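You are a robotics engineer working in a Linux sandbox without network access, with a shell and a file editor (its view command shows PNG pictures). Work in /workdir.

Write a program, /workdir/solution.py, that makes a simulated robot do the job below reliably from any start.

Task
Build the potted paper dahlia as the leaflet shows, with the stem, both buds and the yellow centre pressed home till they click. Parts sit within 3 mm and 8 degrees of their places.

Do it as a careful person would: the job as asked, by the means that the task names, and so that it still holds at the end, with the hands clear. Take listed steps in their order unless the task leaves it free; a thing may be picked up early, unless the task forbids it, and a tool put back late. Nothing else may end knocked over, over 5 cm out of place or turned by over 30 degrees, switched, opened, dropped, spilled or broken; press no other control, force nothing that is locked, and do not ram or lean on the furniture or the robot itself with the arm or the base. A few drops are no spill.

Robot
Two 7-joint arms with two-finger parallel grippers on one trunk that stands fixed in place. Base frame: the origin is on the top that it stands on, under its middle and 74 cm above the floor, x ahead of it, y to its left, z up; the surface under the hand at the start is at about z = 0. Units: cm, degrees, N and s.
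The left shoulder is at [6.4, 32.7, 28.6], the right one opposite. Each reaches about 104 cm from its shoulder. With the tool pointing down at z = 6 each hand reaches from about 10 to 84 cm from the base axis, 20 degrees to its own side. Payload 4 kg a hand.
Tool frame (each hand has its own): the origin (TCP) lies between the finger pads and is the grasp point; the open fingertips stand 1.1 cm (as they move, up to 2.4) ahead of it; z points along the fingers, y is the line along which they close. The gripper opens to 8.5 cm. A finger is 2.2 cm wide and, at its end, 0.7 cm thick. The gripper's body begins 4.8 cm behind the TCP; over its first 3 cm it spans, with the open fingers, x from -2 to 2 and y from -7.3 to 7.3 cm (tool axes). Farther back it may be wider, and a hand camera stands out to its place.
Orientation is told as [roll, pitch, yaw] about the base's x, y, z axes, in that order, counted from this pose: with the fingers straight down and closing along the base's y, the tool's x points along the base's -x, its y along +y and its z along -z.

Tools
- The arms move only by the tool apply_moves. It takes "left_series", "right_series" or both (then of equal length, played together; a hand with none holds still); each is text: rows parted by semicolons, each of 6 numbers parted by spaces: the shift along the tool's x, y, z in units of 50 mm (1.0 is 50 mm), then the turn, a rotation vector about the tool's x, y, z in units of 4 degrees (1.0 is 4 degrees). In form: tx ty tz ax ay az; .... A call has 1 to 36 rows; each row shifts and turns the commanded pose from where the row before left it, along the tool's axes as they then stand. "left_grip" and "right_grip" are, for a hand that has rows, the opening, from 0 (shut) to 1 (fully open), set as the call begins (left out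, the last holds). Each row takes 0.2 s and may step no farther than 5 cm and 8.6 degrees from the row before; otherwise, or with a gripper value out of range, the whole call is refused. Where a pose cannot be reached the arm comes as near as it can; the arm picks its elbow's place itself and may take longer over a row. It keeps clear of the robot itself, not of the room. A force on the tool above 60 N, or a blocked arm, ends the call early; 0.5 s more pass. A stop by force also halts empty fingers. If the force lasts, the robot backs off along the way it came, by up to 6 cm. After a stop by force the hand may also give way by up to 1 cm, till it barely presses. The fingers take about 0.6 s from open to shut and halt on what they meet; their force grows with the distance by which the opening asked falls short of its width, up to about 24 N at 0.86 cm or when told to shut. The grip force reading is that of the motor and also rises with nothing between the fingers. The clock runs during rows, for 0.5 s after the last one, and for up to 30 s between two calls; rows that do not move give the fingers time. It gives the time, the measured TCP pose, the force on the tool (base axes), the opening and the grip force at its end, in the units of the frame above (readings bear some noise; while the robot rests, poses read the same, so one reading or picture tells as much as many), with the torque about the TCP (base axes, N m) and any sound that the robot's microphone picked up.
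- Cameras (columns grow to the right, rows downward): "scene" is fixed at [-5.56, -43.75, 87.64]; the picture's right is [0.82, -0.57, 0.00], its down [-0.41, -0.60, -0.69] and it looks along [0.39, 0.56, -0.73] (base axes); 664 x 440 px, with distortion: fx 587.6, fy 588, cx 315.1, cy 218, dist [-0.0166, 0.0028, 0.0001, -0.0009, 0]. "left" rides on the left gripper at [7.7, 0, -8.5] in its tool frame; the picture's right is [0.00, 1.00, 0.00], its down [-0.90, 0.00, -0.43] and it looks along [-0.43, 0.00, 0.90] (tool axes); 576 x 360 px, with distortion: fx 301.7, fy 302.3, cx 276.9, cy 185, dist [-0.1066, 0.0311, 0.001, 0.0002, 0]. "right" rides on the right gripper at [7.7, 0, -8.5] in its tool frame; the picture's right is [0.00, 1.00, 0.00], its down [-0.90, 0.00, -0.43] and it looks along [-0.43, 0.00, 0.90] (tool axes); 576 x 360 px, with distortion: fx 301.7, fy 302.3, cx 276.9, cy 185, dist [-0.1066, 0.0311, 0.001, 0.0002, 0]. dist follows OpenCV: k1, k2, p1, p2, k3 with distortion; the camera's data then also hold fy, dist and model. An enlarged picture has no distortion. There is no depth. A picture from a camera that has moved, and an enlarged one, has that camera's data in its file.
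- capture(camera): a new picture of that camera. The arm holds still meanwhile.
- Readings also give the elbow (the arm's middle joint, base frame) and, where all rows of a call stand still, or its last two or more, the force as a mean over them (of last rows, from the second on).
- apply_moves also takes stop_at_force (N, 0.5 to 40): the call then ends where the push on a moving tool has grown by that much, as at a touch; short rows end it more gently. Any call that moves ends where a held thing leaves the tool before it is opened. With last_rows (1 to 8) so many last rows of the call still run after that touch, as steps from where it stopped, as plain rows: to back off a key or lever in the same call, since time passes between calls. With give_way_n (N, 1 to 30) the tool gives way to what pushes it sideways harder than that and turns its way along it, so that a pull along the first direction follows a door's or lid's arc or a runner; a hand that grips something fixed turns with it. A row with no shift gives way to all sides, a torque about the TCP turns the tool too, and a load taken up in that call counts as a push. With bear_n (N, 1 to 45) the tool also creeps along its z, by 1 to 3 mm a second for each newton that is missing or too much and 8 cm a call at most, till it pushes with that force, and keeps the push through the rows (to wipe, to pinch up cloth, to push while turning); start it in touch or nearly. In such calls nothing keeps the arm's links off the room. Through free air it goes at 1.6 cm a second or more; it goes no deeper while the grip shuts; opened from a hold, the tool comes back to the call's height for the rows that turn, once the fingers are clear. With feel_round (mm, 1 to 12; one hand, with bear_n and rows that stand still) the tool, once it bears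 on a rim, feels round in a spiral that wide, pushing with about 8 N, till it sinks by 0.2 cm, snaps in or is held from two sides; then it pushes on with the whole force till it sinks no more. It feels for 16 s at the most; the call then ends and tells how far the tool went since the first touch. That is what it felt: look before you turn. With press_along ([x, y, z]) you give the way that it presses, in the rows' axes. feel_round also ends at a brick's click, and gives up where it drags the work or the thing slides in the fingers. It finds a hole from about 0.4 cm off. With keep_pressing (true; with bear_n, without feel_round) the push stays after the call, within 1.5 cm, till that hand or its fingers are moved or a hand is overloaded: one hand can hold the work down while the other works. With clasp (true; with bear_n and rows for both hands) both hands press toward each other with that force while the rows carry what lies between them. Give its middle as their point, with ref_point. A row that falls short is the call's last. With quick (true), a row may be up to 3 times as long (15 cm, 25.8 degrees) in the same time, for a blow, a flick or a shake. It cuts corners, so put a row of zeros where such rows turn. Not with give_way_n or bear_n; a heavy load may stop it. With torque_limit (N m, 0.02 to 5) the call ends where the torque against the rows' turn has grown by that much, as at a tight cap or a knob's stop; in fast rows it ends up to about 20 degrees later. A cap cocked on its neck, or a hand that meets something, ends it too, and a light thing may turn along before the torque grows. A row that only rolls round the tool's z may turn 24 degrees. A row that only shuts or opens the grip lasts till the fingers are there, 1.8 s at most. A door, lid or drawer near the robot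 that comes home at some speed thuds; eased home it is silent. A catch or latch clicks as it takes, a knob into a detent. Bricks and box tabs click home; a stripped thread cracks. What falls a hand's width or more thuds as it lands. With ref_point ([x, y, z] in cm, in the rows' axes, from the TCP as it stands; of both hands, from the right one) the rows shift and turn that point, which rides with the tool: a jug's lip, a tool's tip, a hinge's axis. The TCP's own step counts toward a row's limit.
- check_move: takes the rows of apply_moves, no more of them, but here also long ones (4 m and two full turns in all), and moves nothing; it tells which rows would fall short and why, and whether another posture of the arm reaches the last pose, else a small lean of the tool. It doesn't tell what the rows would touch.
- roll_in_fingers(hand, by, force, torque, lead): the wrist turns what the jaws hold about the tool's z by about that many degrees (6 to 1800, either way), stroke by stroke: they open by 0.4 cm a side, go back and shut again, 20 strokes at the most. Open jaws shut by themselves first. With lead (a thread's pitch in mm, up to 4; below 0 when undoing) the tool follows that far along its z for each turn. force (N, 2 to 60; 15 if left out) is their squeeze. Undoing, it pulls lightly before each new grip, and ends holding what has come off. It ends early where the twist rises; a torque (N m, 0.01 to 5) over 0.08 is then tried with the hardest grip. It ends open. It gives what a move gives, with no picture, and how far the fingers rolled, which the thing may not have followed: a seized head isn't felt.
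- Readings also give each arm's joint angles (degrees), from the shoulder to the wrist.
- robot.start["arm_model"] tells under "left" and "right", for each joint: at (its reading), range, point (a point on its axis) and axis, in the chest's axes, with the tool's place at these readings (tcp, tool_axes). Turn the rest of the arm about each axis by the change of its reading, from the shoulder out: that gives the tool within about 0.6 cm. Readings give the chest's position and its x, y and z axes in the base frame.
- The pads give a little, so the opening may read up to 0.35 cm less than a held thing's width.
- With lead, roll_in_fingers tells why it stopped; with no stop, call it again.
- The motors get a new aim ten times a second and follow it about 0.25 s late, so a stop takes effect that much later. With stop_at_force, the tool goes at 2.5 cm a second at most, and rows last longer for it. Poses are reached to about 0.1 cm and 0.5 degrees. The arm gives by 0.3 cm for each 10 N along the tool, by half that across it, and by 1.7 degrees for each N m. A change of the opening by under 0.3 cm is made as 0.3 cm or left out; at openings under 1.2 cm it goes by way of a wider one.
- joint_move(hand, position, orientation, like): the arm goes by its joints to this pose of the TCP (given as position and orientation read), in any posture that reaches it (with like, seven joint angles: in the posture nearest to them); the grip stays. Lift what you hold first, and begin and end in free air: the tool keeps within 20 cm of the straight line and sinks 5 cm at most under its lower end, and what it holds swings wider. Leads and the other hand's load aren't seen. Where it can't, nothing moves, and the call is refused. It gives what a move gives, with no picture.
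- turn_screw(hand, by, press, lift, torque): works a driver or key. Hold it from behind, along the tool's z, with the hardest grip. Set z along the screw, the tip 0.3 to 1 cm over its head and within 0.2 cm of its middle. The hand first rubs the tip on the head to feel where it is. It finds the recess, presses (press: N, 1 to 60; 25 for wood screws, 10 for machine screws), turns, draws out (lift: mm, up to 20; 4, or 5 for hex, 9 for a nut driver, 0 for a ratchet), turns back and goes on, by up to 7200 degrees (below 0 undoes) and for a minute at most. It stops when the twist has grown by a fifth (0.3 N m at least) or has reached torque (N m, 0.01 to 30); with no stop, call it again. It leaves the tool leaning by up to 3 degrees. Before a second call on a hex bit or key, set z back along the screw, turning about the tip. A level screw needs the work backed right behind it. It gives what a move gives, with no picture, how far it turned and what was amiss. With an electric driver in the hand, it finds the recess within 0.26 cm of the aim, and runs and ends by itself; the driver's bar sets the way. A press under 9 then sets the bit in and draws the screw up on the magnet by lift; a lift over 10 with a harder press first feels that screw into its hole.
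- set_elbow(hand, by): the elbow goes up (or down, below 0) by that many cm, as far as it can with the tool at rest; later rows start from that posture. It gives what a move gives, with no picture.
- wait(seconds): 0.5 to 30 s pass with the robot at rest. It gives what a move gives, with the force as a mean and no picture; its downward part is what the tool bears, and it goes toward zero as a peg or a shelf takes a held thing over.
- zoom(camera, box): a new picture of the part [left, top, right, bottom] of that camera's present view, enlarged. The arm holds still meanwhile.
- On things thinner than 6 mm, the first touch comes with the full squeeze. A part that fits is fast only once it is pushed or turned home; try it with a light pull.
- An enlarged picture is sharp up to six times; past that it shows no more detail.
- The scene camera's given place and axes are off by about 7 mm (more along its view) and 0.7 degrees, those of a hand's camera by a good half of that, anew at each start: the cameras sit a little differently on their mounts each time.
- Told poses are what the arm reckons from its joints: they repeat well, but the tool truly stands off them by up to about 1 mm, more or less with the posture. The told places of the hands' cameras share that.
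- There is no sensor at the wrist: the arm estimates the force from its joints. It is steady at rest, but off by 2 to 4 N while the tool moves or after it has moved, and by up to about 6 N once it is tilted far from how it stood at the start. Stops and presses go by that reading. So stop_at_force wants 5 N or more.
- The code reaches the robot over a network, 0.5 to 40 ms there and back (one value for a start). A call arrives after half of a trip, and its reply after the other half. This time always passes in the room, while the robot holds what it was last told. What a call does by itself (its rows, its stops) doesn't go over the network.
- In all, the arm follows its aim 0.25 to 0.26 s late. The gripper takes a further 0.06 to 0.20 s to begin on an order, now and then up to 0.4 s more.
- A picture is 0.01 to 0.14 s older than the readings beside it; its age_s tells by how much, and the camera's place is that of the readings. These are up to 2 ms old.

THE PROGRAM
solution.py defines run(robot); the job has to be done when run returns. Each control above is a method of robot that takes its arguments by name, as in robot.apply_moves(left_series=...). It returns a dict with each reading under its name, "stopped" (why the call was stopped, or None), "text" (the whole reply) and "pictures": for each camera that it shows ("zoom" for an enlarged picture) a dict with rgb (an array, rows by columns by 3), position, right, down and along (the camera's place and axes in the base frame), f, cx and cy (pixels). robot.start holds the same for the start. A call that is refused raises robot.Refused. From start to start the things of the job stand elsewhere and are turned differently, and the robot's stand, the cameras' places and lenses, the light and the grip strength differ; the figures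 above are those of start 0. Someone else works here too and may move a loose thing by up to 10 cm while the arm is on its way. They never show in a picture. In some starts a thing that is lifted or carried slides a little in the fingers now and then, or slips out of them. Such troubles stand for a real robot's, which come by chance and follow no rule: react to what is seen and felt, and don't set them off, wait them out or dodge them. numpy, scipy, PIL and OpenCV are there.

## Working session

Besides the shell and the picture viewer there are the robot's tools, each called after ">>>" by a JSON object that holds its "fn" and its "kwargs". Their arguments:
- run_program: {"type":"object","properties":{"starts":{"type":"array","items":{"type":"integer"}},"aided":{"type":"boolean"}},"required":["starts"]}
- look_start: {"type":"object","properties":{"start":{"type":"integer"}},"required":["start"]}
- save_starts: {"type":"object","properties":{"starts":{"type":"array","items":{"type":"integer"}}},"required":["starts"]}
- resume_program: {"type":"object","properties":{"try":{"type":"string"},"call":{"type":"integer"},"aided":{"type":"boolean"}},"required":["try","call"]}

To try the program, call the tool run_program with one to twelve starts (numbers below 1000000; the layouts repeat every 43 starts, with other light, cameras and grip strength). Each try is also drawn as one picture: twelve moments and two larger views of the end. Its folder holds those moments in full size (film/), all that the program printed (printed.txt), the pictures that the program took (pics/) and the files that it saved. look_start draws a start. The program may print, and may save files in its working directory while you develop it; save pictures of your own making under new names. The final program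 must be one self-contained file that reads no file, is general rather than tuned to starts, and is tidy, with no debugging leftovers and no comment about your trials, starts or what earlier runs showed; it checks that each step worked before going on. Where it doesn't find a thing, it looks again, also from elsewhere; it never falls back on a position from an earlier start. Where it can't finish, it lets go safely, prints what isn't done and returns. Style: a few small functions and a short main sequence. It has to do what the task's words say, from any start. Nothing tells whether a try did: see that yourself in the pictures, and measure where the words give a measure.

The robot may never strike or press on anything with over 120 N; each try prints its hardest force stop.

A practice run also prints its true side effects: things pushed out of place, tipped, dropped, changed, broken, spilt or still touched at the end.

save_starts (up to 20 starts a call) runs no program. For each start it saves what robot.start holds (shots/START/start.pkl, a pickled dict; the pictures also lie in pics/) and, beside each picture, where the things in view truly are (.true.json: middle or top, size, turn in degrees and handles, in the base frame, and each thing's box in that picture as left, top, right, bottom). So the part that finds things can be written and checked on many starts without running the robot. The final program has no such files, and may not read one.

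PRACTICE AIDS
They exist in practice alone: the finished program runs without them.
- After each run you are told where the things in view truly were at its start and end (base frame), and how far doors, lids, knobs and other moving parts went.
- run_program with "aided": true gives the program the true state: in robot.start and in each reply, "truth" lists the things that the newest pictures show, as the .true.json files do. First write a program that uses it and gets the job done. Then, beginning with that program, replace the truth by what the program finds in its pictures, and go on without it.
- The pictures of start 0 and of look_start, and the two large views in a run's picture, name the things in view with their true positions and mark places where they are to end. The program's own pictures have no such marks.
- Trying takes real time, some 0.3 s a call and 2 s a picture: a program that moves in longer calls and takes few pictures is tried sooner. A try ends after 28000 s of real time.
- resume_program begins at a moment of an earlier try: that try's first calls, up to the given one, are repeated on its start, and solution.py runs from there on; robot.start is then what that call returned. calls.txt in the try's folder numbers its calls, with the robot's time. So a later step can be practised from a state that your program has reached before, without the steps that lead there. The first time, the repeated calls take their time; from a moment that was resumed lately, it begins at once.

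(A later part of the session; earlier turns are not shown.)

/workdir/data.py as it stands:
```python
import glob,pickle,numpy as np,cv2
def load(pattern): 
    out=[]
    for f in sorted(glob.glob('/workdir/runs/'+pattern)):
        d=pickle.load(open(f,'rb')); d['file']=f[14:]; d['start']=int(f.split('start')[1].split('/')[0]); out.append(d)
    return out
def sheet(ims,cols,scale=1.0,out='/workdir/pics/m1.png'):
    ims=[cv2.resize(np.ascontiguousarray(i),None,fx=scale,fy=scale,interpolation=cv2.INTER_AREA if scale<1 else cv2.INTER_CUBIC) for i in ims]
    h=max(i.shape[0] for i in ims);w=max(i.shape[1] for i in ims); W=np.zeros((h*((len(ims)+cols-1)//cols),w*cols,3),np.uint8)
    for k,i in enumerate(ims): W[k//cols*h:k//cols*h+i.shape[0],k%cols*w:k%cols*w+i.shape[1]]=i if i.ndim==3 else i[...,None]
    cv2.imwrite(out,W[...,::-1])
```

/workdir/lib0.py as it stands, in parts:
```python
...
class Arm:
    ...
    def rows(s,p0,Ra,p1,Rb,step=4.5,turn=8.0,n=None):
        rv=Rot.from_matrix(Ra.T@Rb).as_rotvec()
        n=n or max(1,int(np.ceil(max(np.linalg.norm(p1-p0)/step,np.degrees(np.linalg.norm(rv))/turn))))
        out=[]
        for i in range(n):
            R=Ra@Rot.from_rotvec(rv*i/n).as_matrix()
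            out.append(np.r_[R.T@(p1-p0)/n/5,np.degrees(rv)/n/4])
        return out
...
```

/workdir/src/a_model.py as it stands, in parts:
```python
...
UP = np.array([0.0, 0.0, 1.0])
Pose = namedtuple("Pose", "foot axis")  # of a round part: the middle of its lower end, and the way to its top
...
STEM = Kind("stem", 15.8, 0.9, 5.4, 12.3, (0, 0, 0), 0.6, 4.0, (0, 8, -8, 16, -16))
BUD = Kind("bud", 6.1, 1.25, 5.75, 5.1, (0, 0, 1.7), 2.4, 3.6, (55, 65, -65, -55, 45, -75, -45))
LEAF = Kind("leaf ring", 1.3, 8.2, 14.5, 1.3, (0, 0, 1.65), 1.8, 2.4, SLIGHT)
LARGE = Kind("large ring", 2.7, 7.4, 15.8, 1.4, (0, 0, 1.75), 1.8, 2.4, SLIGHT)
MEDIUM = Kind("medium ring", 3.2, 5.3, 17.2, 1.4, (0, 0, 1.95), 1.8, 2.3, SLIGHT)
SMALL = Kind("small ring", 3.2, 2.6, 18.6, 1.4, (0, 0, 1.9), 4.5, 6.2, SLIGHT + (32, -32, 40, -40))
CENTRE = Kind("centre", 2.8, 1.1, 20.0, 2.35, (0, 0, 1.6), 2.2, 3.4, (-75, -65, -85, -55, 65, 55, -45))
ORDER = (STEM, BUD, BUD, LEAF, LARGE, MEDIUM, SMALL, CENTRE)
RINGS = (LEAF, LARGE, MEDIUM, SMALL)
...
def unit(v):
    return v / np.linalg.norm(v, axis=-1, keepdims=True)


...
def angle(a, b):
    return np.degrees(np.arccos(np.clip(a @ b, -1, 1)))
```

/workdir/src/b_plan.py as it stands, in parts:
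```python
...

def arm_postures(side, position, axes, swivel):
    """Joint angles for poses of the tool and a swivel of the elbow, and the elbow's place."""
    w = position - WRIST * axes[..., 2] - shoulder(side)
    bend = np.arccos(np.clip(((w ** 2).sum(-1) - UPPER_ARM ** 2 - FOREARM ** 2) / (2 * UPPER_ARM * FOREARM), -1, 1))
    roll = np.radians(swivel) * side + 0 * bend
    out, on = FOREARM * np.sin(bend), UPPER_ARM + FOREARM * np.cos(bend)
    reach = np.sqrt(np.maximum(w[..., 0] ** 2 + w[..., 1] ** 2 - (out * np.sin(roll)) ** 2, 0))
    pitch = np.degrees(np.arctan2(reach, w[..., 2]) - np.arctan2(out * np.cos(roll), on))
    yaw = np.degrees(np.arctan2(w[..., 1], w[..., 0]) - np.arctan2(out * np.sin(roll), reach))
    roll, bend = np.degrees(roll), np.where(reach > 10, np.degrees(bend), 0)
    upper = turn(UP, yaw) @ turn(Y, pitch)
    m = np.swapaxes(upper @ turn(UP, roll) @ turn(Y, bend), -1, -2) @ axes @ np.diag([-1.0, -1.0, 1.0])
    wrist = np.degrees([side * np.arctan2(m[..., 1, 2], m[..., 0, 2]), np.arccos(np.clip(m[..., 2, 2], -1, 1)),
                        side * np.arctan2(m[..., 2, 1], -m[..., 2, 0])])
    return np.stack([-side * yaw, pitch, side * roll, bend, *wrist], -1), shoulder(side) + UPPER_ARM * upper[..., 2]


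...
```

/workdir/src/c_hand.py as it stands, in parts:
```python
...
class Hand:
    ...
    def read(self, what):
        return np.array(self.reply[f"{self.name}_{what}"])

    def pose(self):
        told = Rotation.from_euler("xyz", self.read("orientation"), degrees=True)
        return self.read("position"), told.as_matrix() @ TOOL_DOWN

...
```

View /workdir/pics/m1.png

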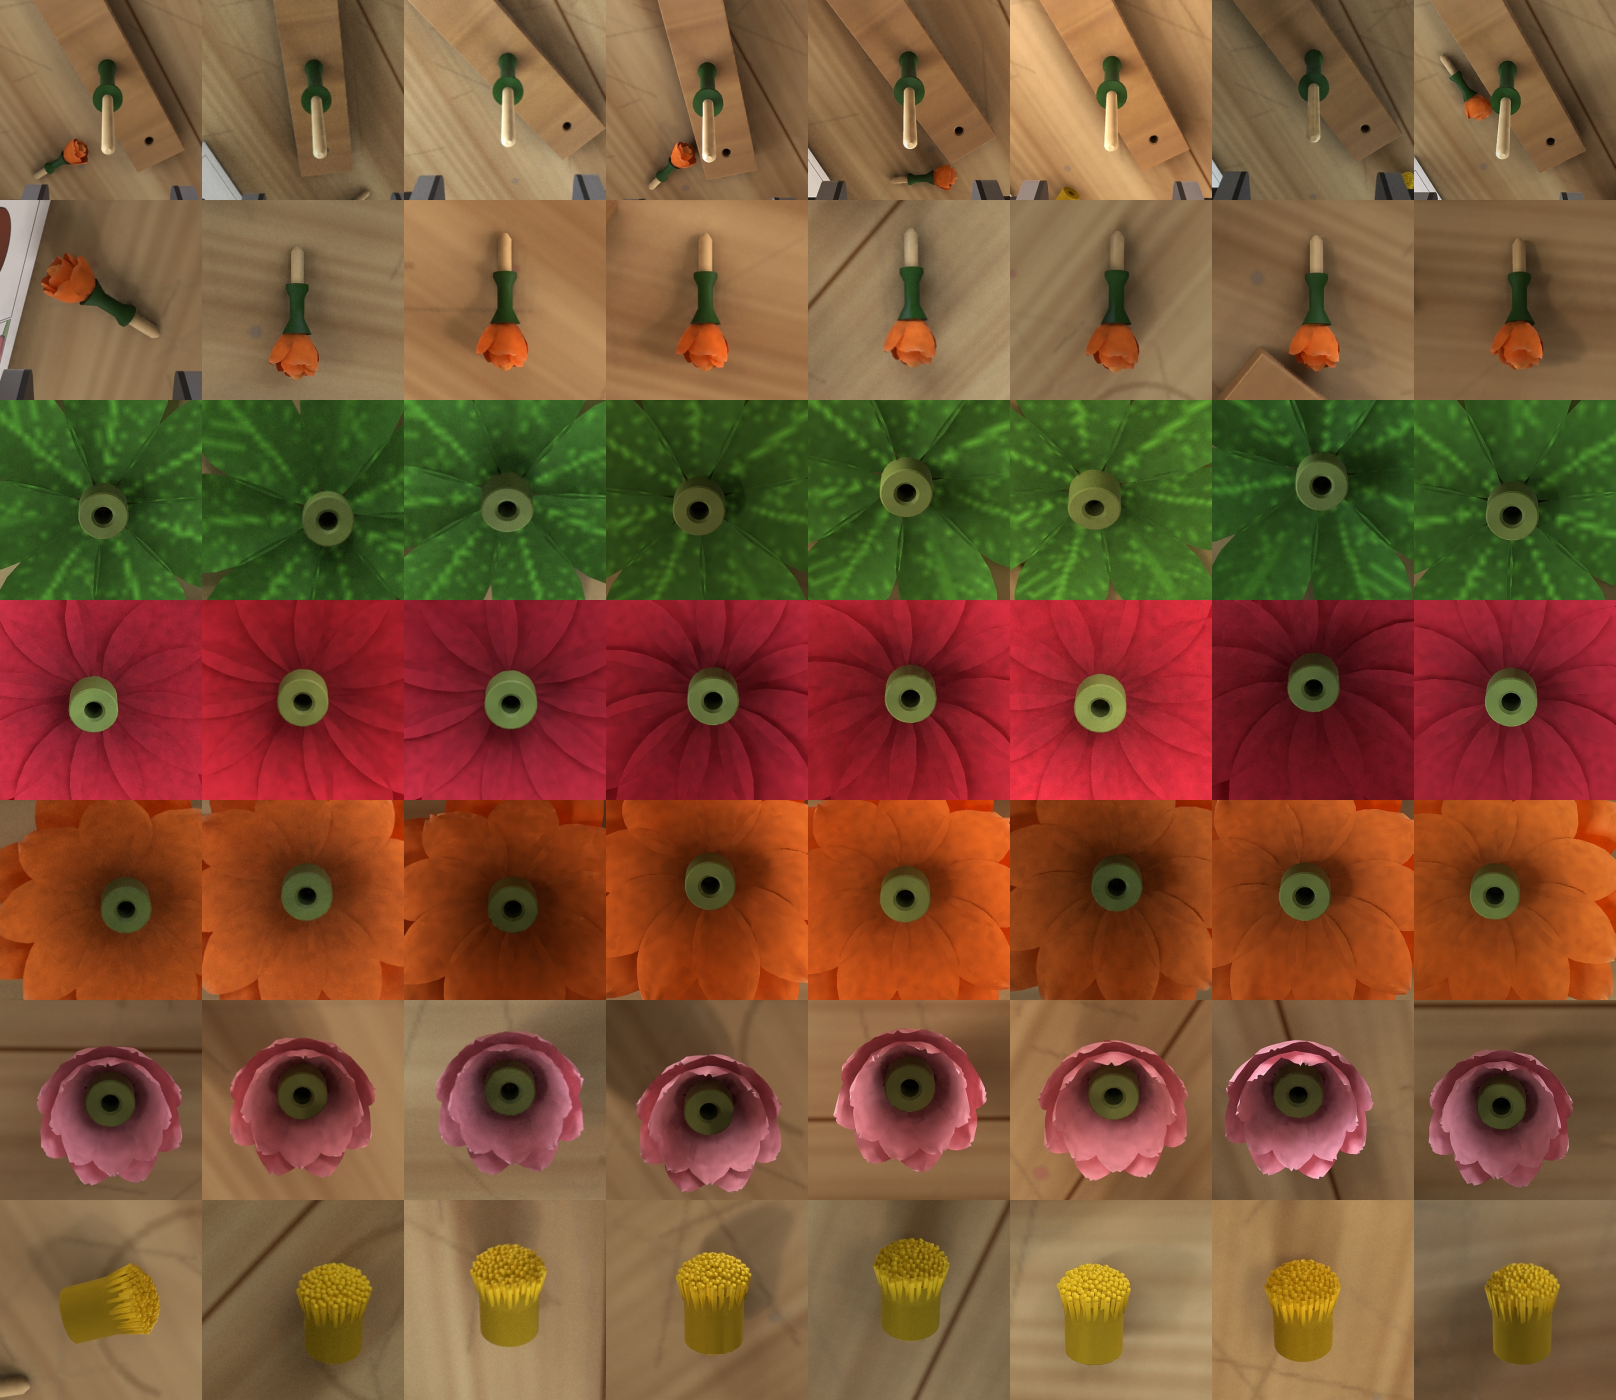

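```bash
cd /workdir/src; cat > d_edges.py <<'EOF'
# ---------------------------------------------------------------- fitting shapes to the edges in pictures

RANDOM = np.random.default_rng(0)
OPPONENT = np.array([[0.33, 0.34, 0.33], [1.2, -1.2, 0], [0.4, 0.4, -0.8]], np.float32)  # brightness, red, yellow


class View:
    """An enlarged picture, so one without distortion, with its camera's place."""

    def __init__(self, picture):
        self.eye = np.array(picture["position"], float)
        self.axes = np.array([picture[k] for k in ("right", "down", "along")], float).T
        self.focus, self.middle = picture["f"], np.array([picture["cx"], picture["cy"]])
        self.rgb = picture["rgb"]
        self.colours = np.log(self.rgb.astype(np.float32) + 20) @ OPPONENT.T
        self.slopes = {}

    def pixels(self, points):
        ahead = (points - self.eye) @ self.axes
        return self.middle + self.focus * ahead[..., :2] / np.maximum(ahead[..., 2:], 0.1)

    def at_height(self, pixels, height):
        rays = np.concatenate([(pixels - self.middle) / self.focus, np.ones_like(pixels[..., :1])], -1) @ self.axes.T
        return self.eye + rays * (height - self.eye[2]) / np.minimum(rays[..., 2:], -0.05)

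    def shows(self, points, border=2):
        pixels = self.pixels(points)
        return ((pixels > border) & (pixels < np.array(self.rgb.shape[1::-1]) - border)).all(-1)

    def sample(self, image, pixels):
        return cv2.remap(image, np.atleast_2d(pixels).reshape(len(pixels), -1, 2).astype(np.float32), None,
                         cv2.INTER_LINEAR).reshape(pixels.shape[:-1] + image.shape[2:])

    def edginess(self, points, tangents, blur):
        """From 0 to 1: how clear an edge runs through each point along its tangent."""
        if blur not in self.slopes:
            smooth = cv2.GaussianBlur(self.colours, None, blur) * (2.5 * blur / 8)
            du, dv = cv2.Sobel(smooth, -1, 1, 0), cv2.Sobel(smooth, -1, 0, 1)
            self.slopes[blur] = np.dstack([(du * du).sum(2), (du * dv).sum(2), (dv * dv).sum(2)])
        pixels = self.pixels(points)
        u, v = np.moveaxis(unit(self.pixels(points + 0.01 * tangents) - pixels + 1e-9), -1, 0)
        uu, uv, vv = np.moveaxis(self.sample(self.slopes[blur], pixels), -1, 0)
        across = np.maximum(uu * v * v - 2 * uv * u * v + vv * u * u, 0)
        step = np.maximum(np.sqrt(across) - 0.7 * np.sqrt(np.maximum(uu + vv - across, 0)), 0)
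        return step / (step + 0.25)


def freedoms(shifts=(), turns=()):
    """The shifts and turns (vectors, each of a likely size) by which a shape may be off, as rows of six."""
    return np.array([np.r_[v, 0, 0, 0] for v in shifts] + [np.r_[0, 0, 0, v] for v in turns])


def fit(views, edges, pivot, free, rounds=18, count=400):
    """Moves a shape till it lies on the edges in the views; `edges(eye)` gives its visible points and tangents.

    Draws trial motions round the best so far, ever closer. Returns the turn about the pivot, the shift and how well
    the edges match, from 0 to 1.
    """
    mean, spread = np.zeros(len(free)), np.eye(len(free))
    for i in range(rounds):
        trials = np.r_[[mean], RANDOM.multivariate_normal(mean, spread, count * (1 + 3 * (i == 0)))]
        motions = trials @ free
        shifts, turns = motions[:, None, :3], Rotation.from_rotvec(motions[:, 3:], degrees=True).as_matrix()
        match = np.zeros(len(trials))
        for view in views:
            points, tangents = edges(pivot + (view.eye - pivot - shifts[0, 0]) @ turns[0])
            points, tangents = pivot + shifts + (points - pivot) @ turns.swapaxes(1, 2), tangents @ turns.swapaxes(1, 2)
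            scatter = np.median(view.pixels(points[:40]).std(0).max(-1)) if points.size else 1
            blur = min((1.2, 2, 3, 4.5), key=lambda b: abs(b - scatter / 3))
            match += view.edginess(points, tangents, blur).sum(1) / max(points.shape[1], 10) / len(views)
        best = trials[np.argsort(0.004 * (trials ** 2).sum(1) - match)[:count // 16]]
        spread = 0.75 * np.atleast_2d(np.cov(best.T)) + 0.25 * spread
        mean = best.mean(0)
    return turns[0], shifts[0, 0], match[0]


def straight_edges(lines, count=12):
    """Points and tangents along lines given by their ends."""
    starts, ends = np.moveaxis(np.array(lines, float), 1, 0)
    points = np.linspace(starts, ends, count)
    return points.reshape(-1, 3), np.broadcast_to(unit(ends - starts), points.shape).reshape(-1, 3)


EOF
cd /workdir; cat > t_cal.py <<'EOF'
from data import *
exec(''.join(open('/workdir/src/'+f).read() for f in ('a_model.py','b_plan.py','d_edges.py')))
def pad_lines(G):
    a,b,c,d,e,f=G
    # x, y beyond the pad's face, z behind the tip
    return np.array([[[-1.1,0,-0.5],[-1.1,0,-3.5]],[[1.1,a,-0.5],[1.1,a,-2.8]],[[1.1,b,-0.5],[1.1,b,-2.8]],[[1.1,.2,-c],[1.1,.65,-c]],[[-.6,0,d],[.6,0,d]],[[1.0,.15,-e],[1.0,.65,-e]]])
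def calib(d,G,show=False):
    p,R=d['pose']; v=View(d); v.eye=(v.eye-p)@R; v.axes=R.T@v.axes
    one=pad_lines(G)+[0,4.26,1.1]; E=straight_edges(np.r_[one,one*[1,-1,1]]); piv=np.array([0,0,0.])
    T,s,q=fit([v],lambda e:E,piv,freedoms(np.eye(3)*0.3,np.eye(3)*0.4),rounds=22)
    P=(E[0]-piv)@T.T+piv+s
    if show:
        im=cv2.resize(d['rgb'],None,fx=2,fy=2,interpolation=cv2.INTER_CUBIC); im=(255*(im/255)**.7).astype(np.uint8)
        for u in v.pixels(P): cv2.circle(im,tuple(np.round((u+.5)*2-.5).astype(int)),1,(255,0,0),-1)
        return T,s,q,np.hstack([im[260:700,60:440],im[260:700,740:1120]])
    return T,s,q
if __name__=='__main__':
    F=load('021*/*fing.pkl'); ims=[]
    for d in F[:6]:
        T,s,q,im=calib(d,(.13,.75,3.1,0,.1,0),True); ims.append(im); print(d['file'],d['gap'],s.round(2),Rotation.from_matrix(T).as_rotvec(degrees=True).round(2),round(q,2))
    sheet(ims[:4],2)
EOF
time python3 t_cal.py
```

```text
021_start1/d003_fing.pkl 8.52 [-0.49 -0.27  0.58] [ 0.3  -0.   -0.07] 0.4
021_start1/d006_fing.pkl 8.52 [-0.03  0.14  0.11] [-0.33 -0.08  0.29] 0.44
021_start10/d003_fing.pkl 8.53 [ 0.11 -0.16 -0.02] [-0.08 -0.08  0.23] 0.44
021_start10/d006_fing.pkl 8.53 [-0.22  0.73 -0.04] [-0.03  0.06 -0.26] 0.5
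021_start2/d003_fing.pkl 8.53 [ 0.36  0.01 -0.57] [-0.03 -0.1   0.13] 0.44
021_start2/d006_fing.pkl 8.53 [ 0.64  0.01 -0.25] [ 0.05 -0.04 -0.28] 0.48
real	0m1.559s
user	0m1.611s
sys	0m0.111s
```

View /workdir/pics/m1.png

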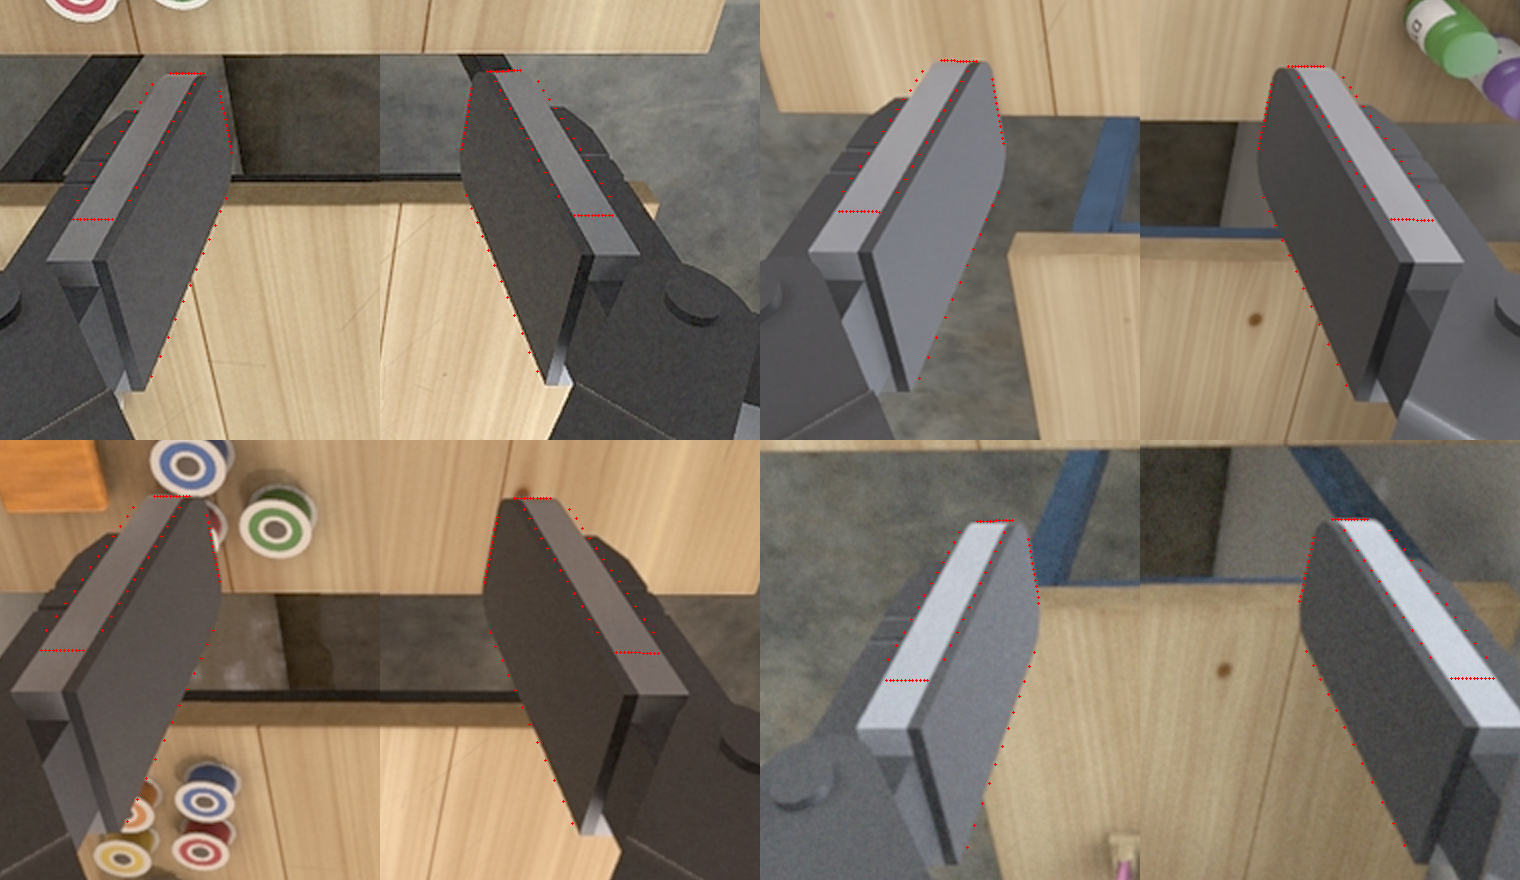

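```bash
cd /workdir; cat > t_cal.py <<'EOF'
from data import *
exec(''.join(open('/workdir/src/'+f).read() for f in ('a_model.py','b_plan.py','d_edges.py')))
from scipy.optimize import minimize
def pad_lines(G):
    a,b,c,d,e,f,g=G
    return np.array([[[-1.1,f,-0.6],[-1.1,f,-3.5]],[[1.1,a,-0.6],[1.1,a,-3.5]],[[1.1,b,-0.6],[1.1,b,-3.5]],[[1.1,.2,-c],[1.1,.65,-c]],[[-.5,0,d],[.5,0,d]],[[1.0,.15,-e],[1.0,.65,-e]],[[-.9,g,-c],[.9,g,-c]]])
def edges(G):
    one=pad_lines(G)+[0,4.26,1.1]; return straight_edges(np.r_[one,one*[1,-1,1]])
def local(d):
    p,R=d['pose']; v=View(d); v.eye=(v.eye-p)@R; v.axes=R.T@v.axes; return v
def calib(v,G):
    E=edges(G); return fit([v],lambda e:E,np.zeros(3),freedoms(np.eye(3)*0.3,np.eye(3)*0.4),rounds=24)
if __name__=='__main__':
    F=load('021*/*fing.pkl'); V=[local(d) for d in F]; G=np.array([.115,.75,3.75,0,.1,0,0])
    for it in range(3):
        C=[calib(v,G) for v in V]
        print(G.round(3),np.mean([c[2] for c in C]).round(3),'shift',np.mean([c[1] for c in C],0).round(2),np.std([c[1] for c in C],0).round(2),'rot',np.mean([Rotation.from_matrix(c[0]).as_rotvec(degrees=True) for c in C],0).round(2),np.std([Rotation.from_matrix(c[0]).as_rotvec(degrees=True) for c in C],0).round(2))
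        for j in range(7):
            best=[]
            for dv in np.arange(-.15,.151,.01):
                g=G.copy(); g[j]+=dv; P,T=edges(g)
                best.append((np.mean([v.edginess((P@c[0].T+c[1])[None],(T@c[0].T)[None],1.2).mean() for v,c in zip(V,C)]),g[j]))
            G[j]=max(best)[1]
    ims=[]
    for d,v,c in list(zip(F,V,C))[:4]:
        im=cv2.resize(d['rgb'],None,fx=2,fy=2,interpolation=cv2.INTER_CUBIC); im=(255*(im/255)**.7).astype(np.uint8)
        for u in v.pixels(edges(G)[0]@c[0].T+c[1]): cv2.circle(im,tuple(np.round((u+.5)*2-.5).astype(int)),1,(255,0,0),-1)
        ims.append(np.hstack([im[260:700,60:440],im[260:700,740:1120]]))
    sheet(ims[1:4:2],2)
    C2=[calib(v,G) for v in V];C3=[calib(v,G) for v in V]
    print('repeat',np.abs([a[1]-b[1] for a,b in zip(C2,C3)]).max(0).round(3),np.abs([Rotation.from_matrix(a[0]@b[0].T).as_rotvec(degrees=True) for a,b in zip(C2,C3)]).max(0).round(2),np.round([c[2] for c in C2],2))
EOF
time python3 t_cal.py
```

```text
[0.115 0.75  3.75  0.    0.1   0.    0.   ] 0.512 shift [ 0.02 -0.06 -0.09] [0.35 0.32 0.23] rot [ 0.01 -0.3   0.  ] [0.22 0.16 0.24]
[ 0.175  0.69   3.75  -0.02   0.13   0.03   0.   ] 0.602 shift [ 0.02 -0.06 -0.08] [0.35 0.32 0.24] rot [ 0.02 -0.22 -0.02] [0.2  0.18 0.24]
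[ 0.175  0.69   3.75  -0.02   0.14   0.03   0.01 ] 0.603 shift [ 0.02 -0.06 -0.07] [0.35 0.32 0.23] rot [ 0.01 -0.15 -0.02] [0.2  0.17 0.22]
repeat [0.001 0.001 0.001] [0.01 0.01 0.01] [0.57 0.6  0.59 0.62 0.6  0.6  0.55 0.61 0.61 0.65 0.6  0.63 0.65 0.63
 0.59 0.61 0.58 0.64 0.6  0.62 0.57 0.59 0.57 0.58]
real	0m24.046s
user	0m23.570s
sys	0m0.764s
```

View /workdir/pics/m1.png

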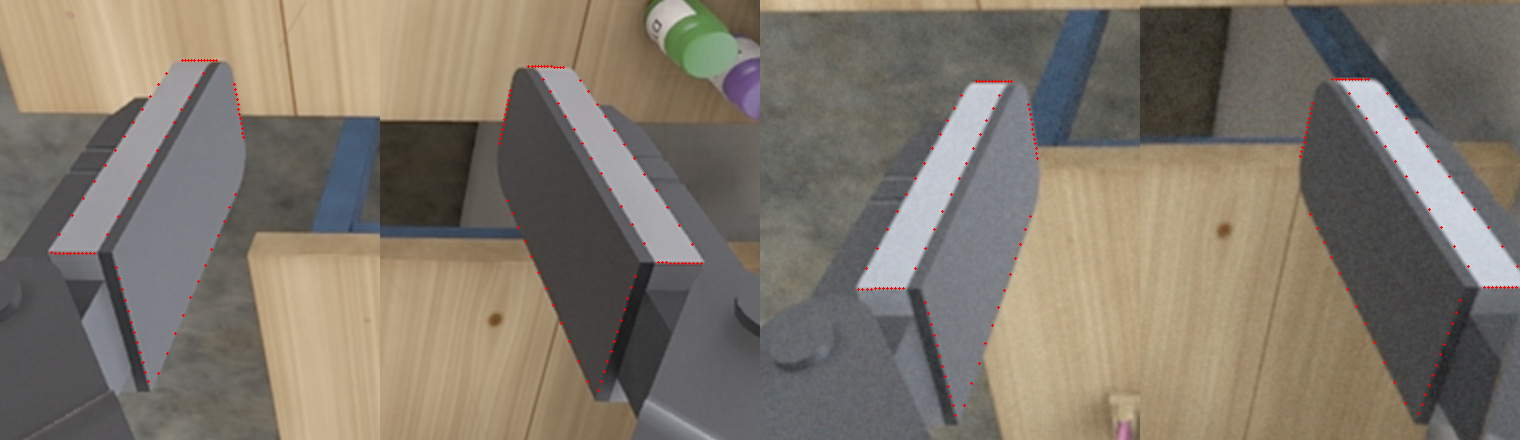

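```bash
cd /workdir/src; cat >> d_edges.py <<'EOF'
# A round shape: its profile as (height, radius), the stretches of height whose flanks are smooth, and its sharp rims.
Shape = namedtuple("Shape", "profile flanks rims")


def hub(top):
    return Shape([(0, 0.9), (top, 0.9)], [(top - 0.3, top)], [(top, 0.9), (top, 0.35), (top, 0.35)])


SHAPES = {
    STEM: Shape([(0, 0.12), (0.3, 0.3), (2.09, 0.3), (2.1, 0.68), (2.5, 0.68), (2.9, 0.48), (8.2, 0.48), (8.9, 0.9),
                 (9.09, 0.9), (9.1, 0.3), (15.5, 0.3), (15.8, 0.12)],
                [(0, 2), (2.9, 8.2), (9.2, 15.8)], [(0.3, 0.3), (2.1, 0.68), (9.09, 0.9), (9.1, 0.3), (15.5, 0.3)]),
    BUD: Shape([(0, 0.12), (0.3, 0.3), (1.64, 0.3), (1.65, 0.55), (2.0, 0.55), (2.35, 0.35), (3.4, 0.35), (4.05, 0.68),
                (4.5, 1.0), (5.3, 1.1), (6.1, 0.7)], [(0, 1.6), (1.7, 4.0)], [(1.65, 0.55), (4.05, 0.68)]),
    CENTRE: Shape([(0, 0.9), (1.5, 0.9), (2.4, 1.1), (2.8, 0.6)], [(0, 1.4)], [(0, 0.9), (2.0, 1.0), (2.4, 1.1)]),
    LEAF: hub(1.3), LARGE: hub(1.4), MEDIUM: hub(1.4), SMALL: hub(1.4)}


def round_edges(shape, pose, eye):
    """Points and tangents of the edges that a round shape shows to an eye."""
    heights, radii = np.array(shape.profile).T
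    away = pose.foot - eye
    depth = away @ pose.axis
    back = unit(away - depth * pose.axis)
    frame = np.array([back, np.cross(pose.axis, back), pose.axis])
    points, tangents = [np.zeros((0, 3))], [np.zeros((0, 3))]
    for low, high in shape.flanks:
        s = np.linspace(low + 0.03, high - 0.03, int(4 + 9 * (high - low) ** 0.6))
        r = np.interp(s, heights, radii)
        slope = (np.interp(s + 0.02, heights, radii) - r) / 0.02
        cos = (slope * (depth + s) - r) / (away @ back)
        for sin in np.sqrt(np.maximum(1 - cos ** 2, 0)) * [[1], [-1]]:
            points.append(np.c_[r * cos, r * sin, s][abs(cos) < 1])
            tangents.append(np.c_[slope * cos, slope * sin, 1 + 0 * s][abs(cos) < 1])
    for s, r in shape.rims:
        a = np.linspace(0, 2 * np.pi, int(20 + 30 * r ** 0.5), endpoint=False)
        points.append(np.c_[r * np.cos(a), r * np.sin(a), s + 0 * a])
        tangents.append(np.c_[-np.sin(a), np.cos(a), 0 * a])
    points, tangents = np.concatenate(points), np.concatenate(tangents)
    sight = points + np.geomspace(0.12, 14, 30)[:, None, None] * unit(-frame @ away - points)
    hidden = np.hypot(sight[..., 0], sight[..., 1]) < np.interp(sight[..., 2], heights, radii, 0, 0) - 0.015
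    return pose.foot + points[~hidden.any(0)] @ frame, tangents[~hidden.any(0)] @ frame


def fit_round(views, shape, pose, pivot_height, free):
    """The pose of a round shape that matches the views best, and how well."""
    pivot = pose.foot + pivot_height * pose.axis
    turned, shift, match = fit(views, lambda eye: round_edges(shape, pose, eye), pivot, free)
    return Pose(pivot + shift + turned @ (pose.foot - pivot), turned @ pose.axis), match


def fit_camera(view):
    """The turn and shift, in the tool's axes, that put a hand's camera right; the view is of the open finger pads."""
    pad = np.array([[(-1.1, 0.03, -0.6), (-1.1, 0.03, -3.5)], [(1.1, 0.175, -0.6), (1.1, 0.175, -3.5)],
                    [(1.1, 0.69, -0.6), (1.1, 0.69, -3.5)], [(1.1, 0.2, -3.75), (1.1, 0.65, -3.75)],
                    [(-0.5, 0, -0.02), (0.5, 0, -0.02)], [(1, 0.15, -0.14), (1, 0.65, -0.14)],
                    [(-0.9, 0, -3.75), (0.9, 0, -3.75)]]) + (0, 4.26, 1.1)
    edges = straight_edges(np.r_[pad, pad * (1, -1, 1)])
    turned, shift, match = fit([view], lambda eye: edges, np.zeros(3), freedoms(0.3 * np.eye(3), 0.4 * np.eye(3)), 24)
    return turned.T, -turned.T @ shift, match


EOF
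cd /workdir; cat > tv.py <<'EOF'
from data import *
import os
exec(''.join(open('/workdir/src/'+f).read() for f in ('a_model.py','b_plan.py','d_edges.py')))
KINDS={k.name:k for k in ORDER}
def local(d):
    p,R=d['pose']; v=View(d); v.eye=(v.eye-p)@R; v.axes=R.T@v.axes; return v
_cal={}
def cal(d):
    key=(d['file'].split('/')[0],d['hand'])
    if key not in _cal:
        f=[f for f in load(key[0]+'/*fing.pkl') if f['hand']==d['hand']][0]; _cal[key]=fit_camera(local(f))
    return _cal[key]
def view(d):
    if 'dist' in d:
        K=np.array([[d['f'],0,d['cx']],[0,d['fy'],d['cy']],[0,0,1]]); K2=K.copy(); K2[0,0]=K2[1,1]=281
        d=dict(d,rgb=cv2.undistort(d['rgb'],K,np.array(d['dist']),None,K2),f=281)
    v=local(d); T,s,_=cal(d); p,R=d['pose']; v.eye=p+R@(T@v.eye+s); v.axes=R@T@v.axes; return v
def tpose(t,k):
    az,ti=np.radians([t['yaw']+180,t['tilt']]); a=np.array([np.cos(az)*np.sin(ti),np.sin(az)*np.sin(ti),np.cos(ti)])
    return Pose(np.array(t['centre'])-a*k.length/2,a)
def overlay(v,P,size=None,z=2):
    U=v.pixels(P); c=(U.max(0)+U.min(0))/2; size=size or np.ptp(U,axis=0).max()*1.25+10; z=400/size
    M=np.array([[z,0,200-z*c[0]],[0,z,200-z*c[1]]]); im=cv2.warpAffine(v.rgb,M,(400,400),flags=cv2.INTER_CUBIC); im=(255*(im/255)**.75).astype(np.uint8)
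    for u in (U-c)*z+200: cv2.circle(im,tuple(np.round(u*16).astype(int)),16,(0,255,255),-1,cv2.LINE_AA,4)
    return im
EOF
cat > t_near.py <<'EOF'
from tv import *
D=load('021*/*near.pkl'); ims=[]
for name,k in KINDS.items():
    E=[];Q=[];n=0
    for d in D:
        if d['kind']!=name or d['thing']['tilt']==80: continue
        v=view(d); p0=tpose(d['thing'],k)
        if k in RINGS: p0=Pose(p0.foot*[1,1,0],UP)
        if k is STEM: p0=Pose(p0.foot*[1,1,0]+.7*UP,UP)
        free=freedoms([.25*X,.25*Y,.05*UP],[6*UP] if k in(BUD,CENTRE) else [])
        p,q=fit_round([v],SHAPES[k],p0,k.length/2,free); e=p.foot+p.axis*k.length/2-(p0.foot+p0.axis*k.length/2)
        E.append(np.r_[e@d['pose'][1],angle(p.axis,p0.axis)]);Q.append(q)
        if n<2 and k not in(MEDIUM,LARGE): ims.append(overlay(v,round_edges(SHAPES[k],p,v.eye)[0])); n+=1
    E=np.array(E); print(name,len(E),'mean',np.median(E,0).round(2),'sd',E.std(0).round(2),'max',abs(E).max(0).round(2),'match',np.min(Q).round(2),np.mean(Q).round(2))
sheet(ims,4)
EOF
time python3 t_near.py
```

```text
stem 12 mean [-0.09  0.05 -0.02  0.  ] sd [0.15 0.13 0.01 0.  ] max [0.25 0.28 0.04 0.  ] match 0.52 0.57
bud 16 mean [0.01 0.03 0.01 0.44] sd [0.17 0.09 0.03 0.31] max [0.36 0.14 0.07 1.12] match 0.53 0.56
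leaf ring 12 mean [-0.03  0.1   0.02  0.  ] sd [0.31 0.26 0.05 0.  ] max [0.49 0.49 0.11 0.  ] match 0.55 0.6
large ring 12 mean [0.05 0.03 0.01 0.  ] sd [0.08 0.13 0.01 0.  ] max [0.21 0.27 0.02 0.  ] match 0.67 0.69
medium ring 11 mean [0.05 0.   0.02 0.  ] sd [0.21 0.16 0.05 0.  ] max [0.45 0.29 0.15 0.  ] match 0.62 0.65
small ring 12 mean [ 0.02 -0.01  0.02  0.  ] sd [0.15 0.11 0.01 0.  ] max [0.36 0.27 0.03 0.  ] match 0.59 0.62
centre 10 mean [0.04 0.04 0.05 0.74] sd [0.2  0.2  0.04 0.72] max [0.54 0.57 0.08 2.43] match 0.21 0.38
real	0m20.107s
user	0m19.550s
sys	0m0.829s
```

View /workdir/pics/m1.png

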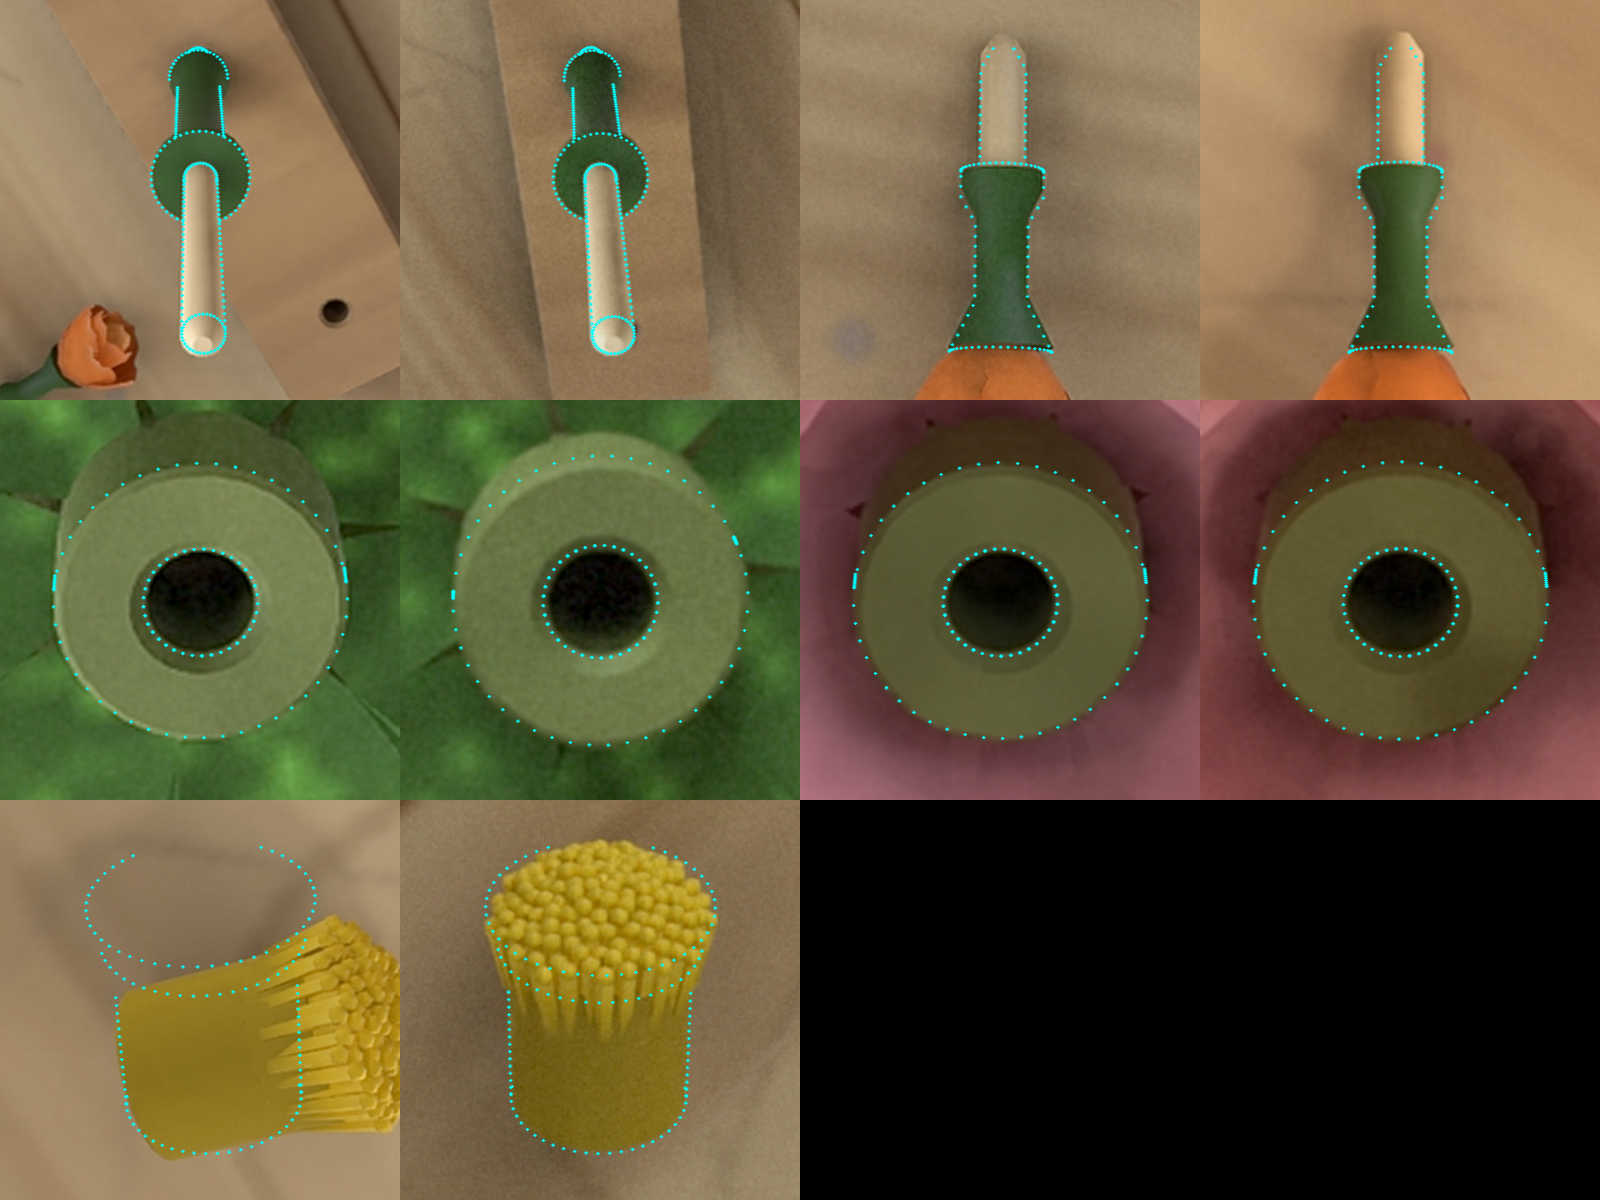

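```bash
cd /workdir; cat > t_near2.py <<'EOF'
from tv import *
D=load('021*/*near.pkl'); rows={}
for d in D:
    k=KINDS[d['kind']]
    if k in (LEAF,MEDIUM) or d['thing']['tilt']==80: continue
    v=view(d); p0=tpose(d['thing'],k)
    if k in RINGS: p0=Pose(p0.foot*[1,1,0],UP)
    if k is STEM: p0=Pose(p0.foot*[1,1,0]+.7*UP,UP)
    free=freedoms([.25*X,.25*Y,.02*UP],[6*UP] if k in(BUD,CENTRE) else [])
    p,q=fit_round([v],SHAPES[k],p0,k.length/2,free); e=p.foot+p.axis*k.length/2-(p0.foot+p0.axis*k.length/2)
    if q>.3: rows.setdefault((d['start'],d['hand']),[]).append('%s b(%+.2f %+.2f) t(%+.2f %+.2f)'%(k.name[:3],*e[:2],*(e@d['pose'][1])[:2]))
for k,v in rows.items():
    if len(v)>2: print(k,' | '.join(v))
EOF
python3 t_near2.py; python3 - <<'EOF'
import pickle
for s in (0,1,2):
    d=pickle.load(open(f'/workdir/shots/{s}/start.pkl','rb')); print(d['chest position'],d['chest axes'],[(p['f'],p['fy'],p['cx'],p['cy']) for p in d['pictures'].values()])
EOF
```

```text
(10, 'left') lar b(+0.09 -0.09) t(+0.07 +0.11) | sma b(-0.01 +0.00) t(+0.00 +0.01) | bud b(+0.05 +0.12) t(-0.11 +0.07) | bud b(+0.14 +0.07) t(-0.15 +0.03)
(2, 'right') sma b(-0.16 -0.05) t(-0.16 +0.05) | ste b(-0.03 +0.30) t(-0.25 +0.17) | bud b(-0.30 +0.24) t(-0.36 +0.06) | cen b(-0.08 +0.22) t(-0.21 +0.09)
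(20, 'left') lar b(-0.06 -0.04) t(+0.06 +0.03) | bud b(+0.01 -0.13) t(-0.04 +0.12) | bud b(+0.03 -0.12) t(+0.01 +0.13) | cen b(+0.04 -0.11) t(+0.10 +0.06)
(26, 'right') sma b(-0.24 -0.12) t(-0.01 +0.27) | ste b(-0.20 +0.08) t(+0.03 +0.21) | bud b(-0.04 +0.08) t(+0.08 +0.04)
(3, 'right') lar b(+0.03 -0.24) t(+0.19 +0.15) | ste b(-0.23 -0.14) t(+0.24 +0.13) | cen b(-0.12 -0.15) t(+0.10 +0.17)
(3, 'left') sma b(+0.08 +0.36) t(+0.37 -0.02) | bud b(+0.32 +0.00) t(+0.28 -0.14) | bud b(-0.01 -0.08) t(+0.06 -0.04)
(36, 'right') sma b(+0.04 +0.06) t(+0.04 -0.06) | ste b(+0.07 +0.09) t(-0.11 -0.02) | bud b(+0.06 +0.13) t(+0.03 -0.14) | cen b(+0.01 +0.11) t(+0.01 -0.11)
(37, 'right') sma b(+0.17 +0.13) t(+0.17 -0.13) | ste b(+0.15 +0.04) t(-0.11 -0.11) | bud b(-0.02 +0.04) t(+0.01 -0.04)
(41, 'right') sma b(+0.12 -0.09) t(+0.12 +0.09) | ste b(-0.13 -0.16) t(+0.21 +0.03) | bud b(+0.15 -0.12) t(+0.14 +0.13) | cen b(-0.11 -0.04) t(+0.10 -0.05)
(5, 'left') lar b(-0.03 +0.27) t(-0.03 -0.27) | sma b(-0.06 +0.02) t(-0.04 -0.04) | ste b(-0.07 +0.17) t(-0.11 +0.15) | cen b(-0.06 +0.16) t(+0.17 +0.02)
(7, 'left') lar b(-0.06 -0.08) t(+0.10 +0.02) | bud b(-0.10 +0.12) t(+0.11 -0.10) | cen b(+0.11 -0.02) t(-0.04 -0.10)
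[0.01, 0.01, 28.58] [[1.0, 0.0, 0.0], [0.0, 1.0, 0.0], [0.0, 0.0, 1.0]] [(587.6, 588.0, 315.1, 218.0), (301.7, 302.3, 276.9, 185.0), (301.7, 302.3, 276.9, 185.0)]
[-0.02, -0.01, 28.58] [[1.0, 0.0004, 0.0], [-0.0004, 1.0, 0.0], [0.0, 0.0, 1.0]] [(601.3, 601.7, 315.1, 218.0), (301.7, 302.3, 276.9, 185.0), (301.7, 302.3, 276.9, 185.0)]
[0.0, 0.0, 28.57] [[1.0, 0.0, 0.0], [0.0, 1.0, 0.0], [0.0, 0.0, 1.0]] [(532.0, 532.4, 315.1, 218.0), (301.7, 302.3, 276.9, 185.0), (301.7, 302.3, 276.9, 185.0)]
```

```bash
cd /workdir; cat > t_near2.py <<'EOF'
from tv import *
D=load('021*/*near.pkl');H=load('021*/*high.pkl'); rows={}
for d,h in zip(D,H):
    k=KINDS[d['kind']]
    if k not in (LARGE,SMALL,STEM): continue
    s=''
    for dd in (d,h):
        v=view(dd); p0=tpose(d['thing'],k)
        if k in RINGS: p0=Pose(p0.foot*[1,1,0],UP)
        if k is STEM: p0=Pose(p0.foot*[1,1,0]+.7*UP,UP)
        p,q=fit_round([v],SHAPES[k],p0,k.length/2,freedoms([.25*X,.25*Y,.01*UP])); e=p.foot-p0.foot
        s+=' (%+.2f %+.2f)'%(*(e@d['pose'][1])[:2],)
    rows.setdefault((d['start'],d['hand'],str(local(d).eye.round(2)),str(cal(d)[1].round(2))),[]).append(k.name[:3]+s)
for k,v in rows.items():
    if len(v)>1: print(*k,' | '.join(v))
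EOF
python3 t_near2.py
```

```text
(no output)
```

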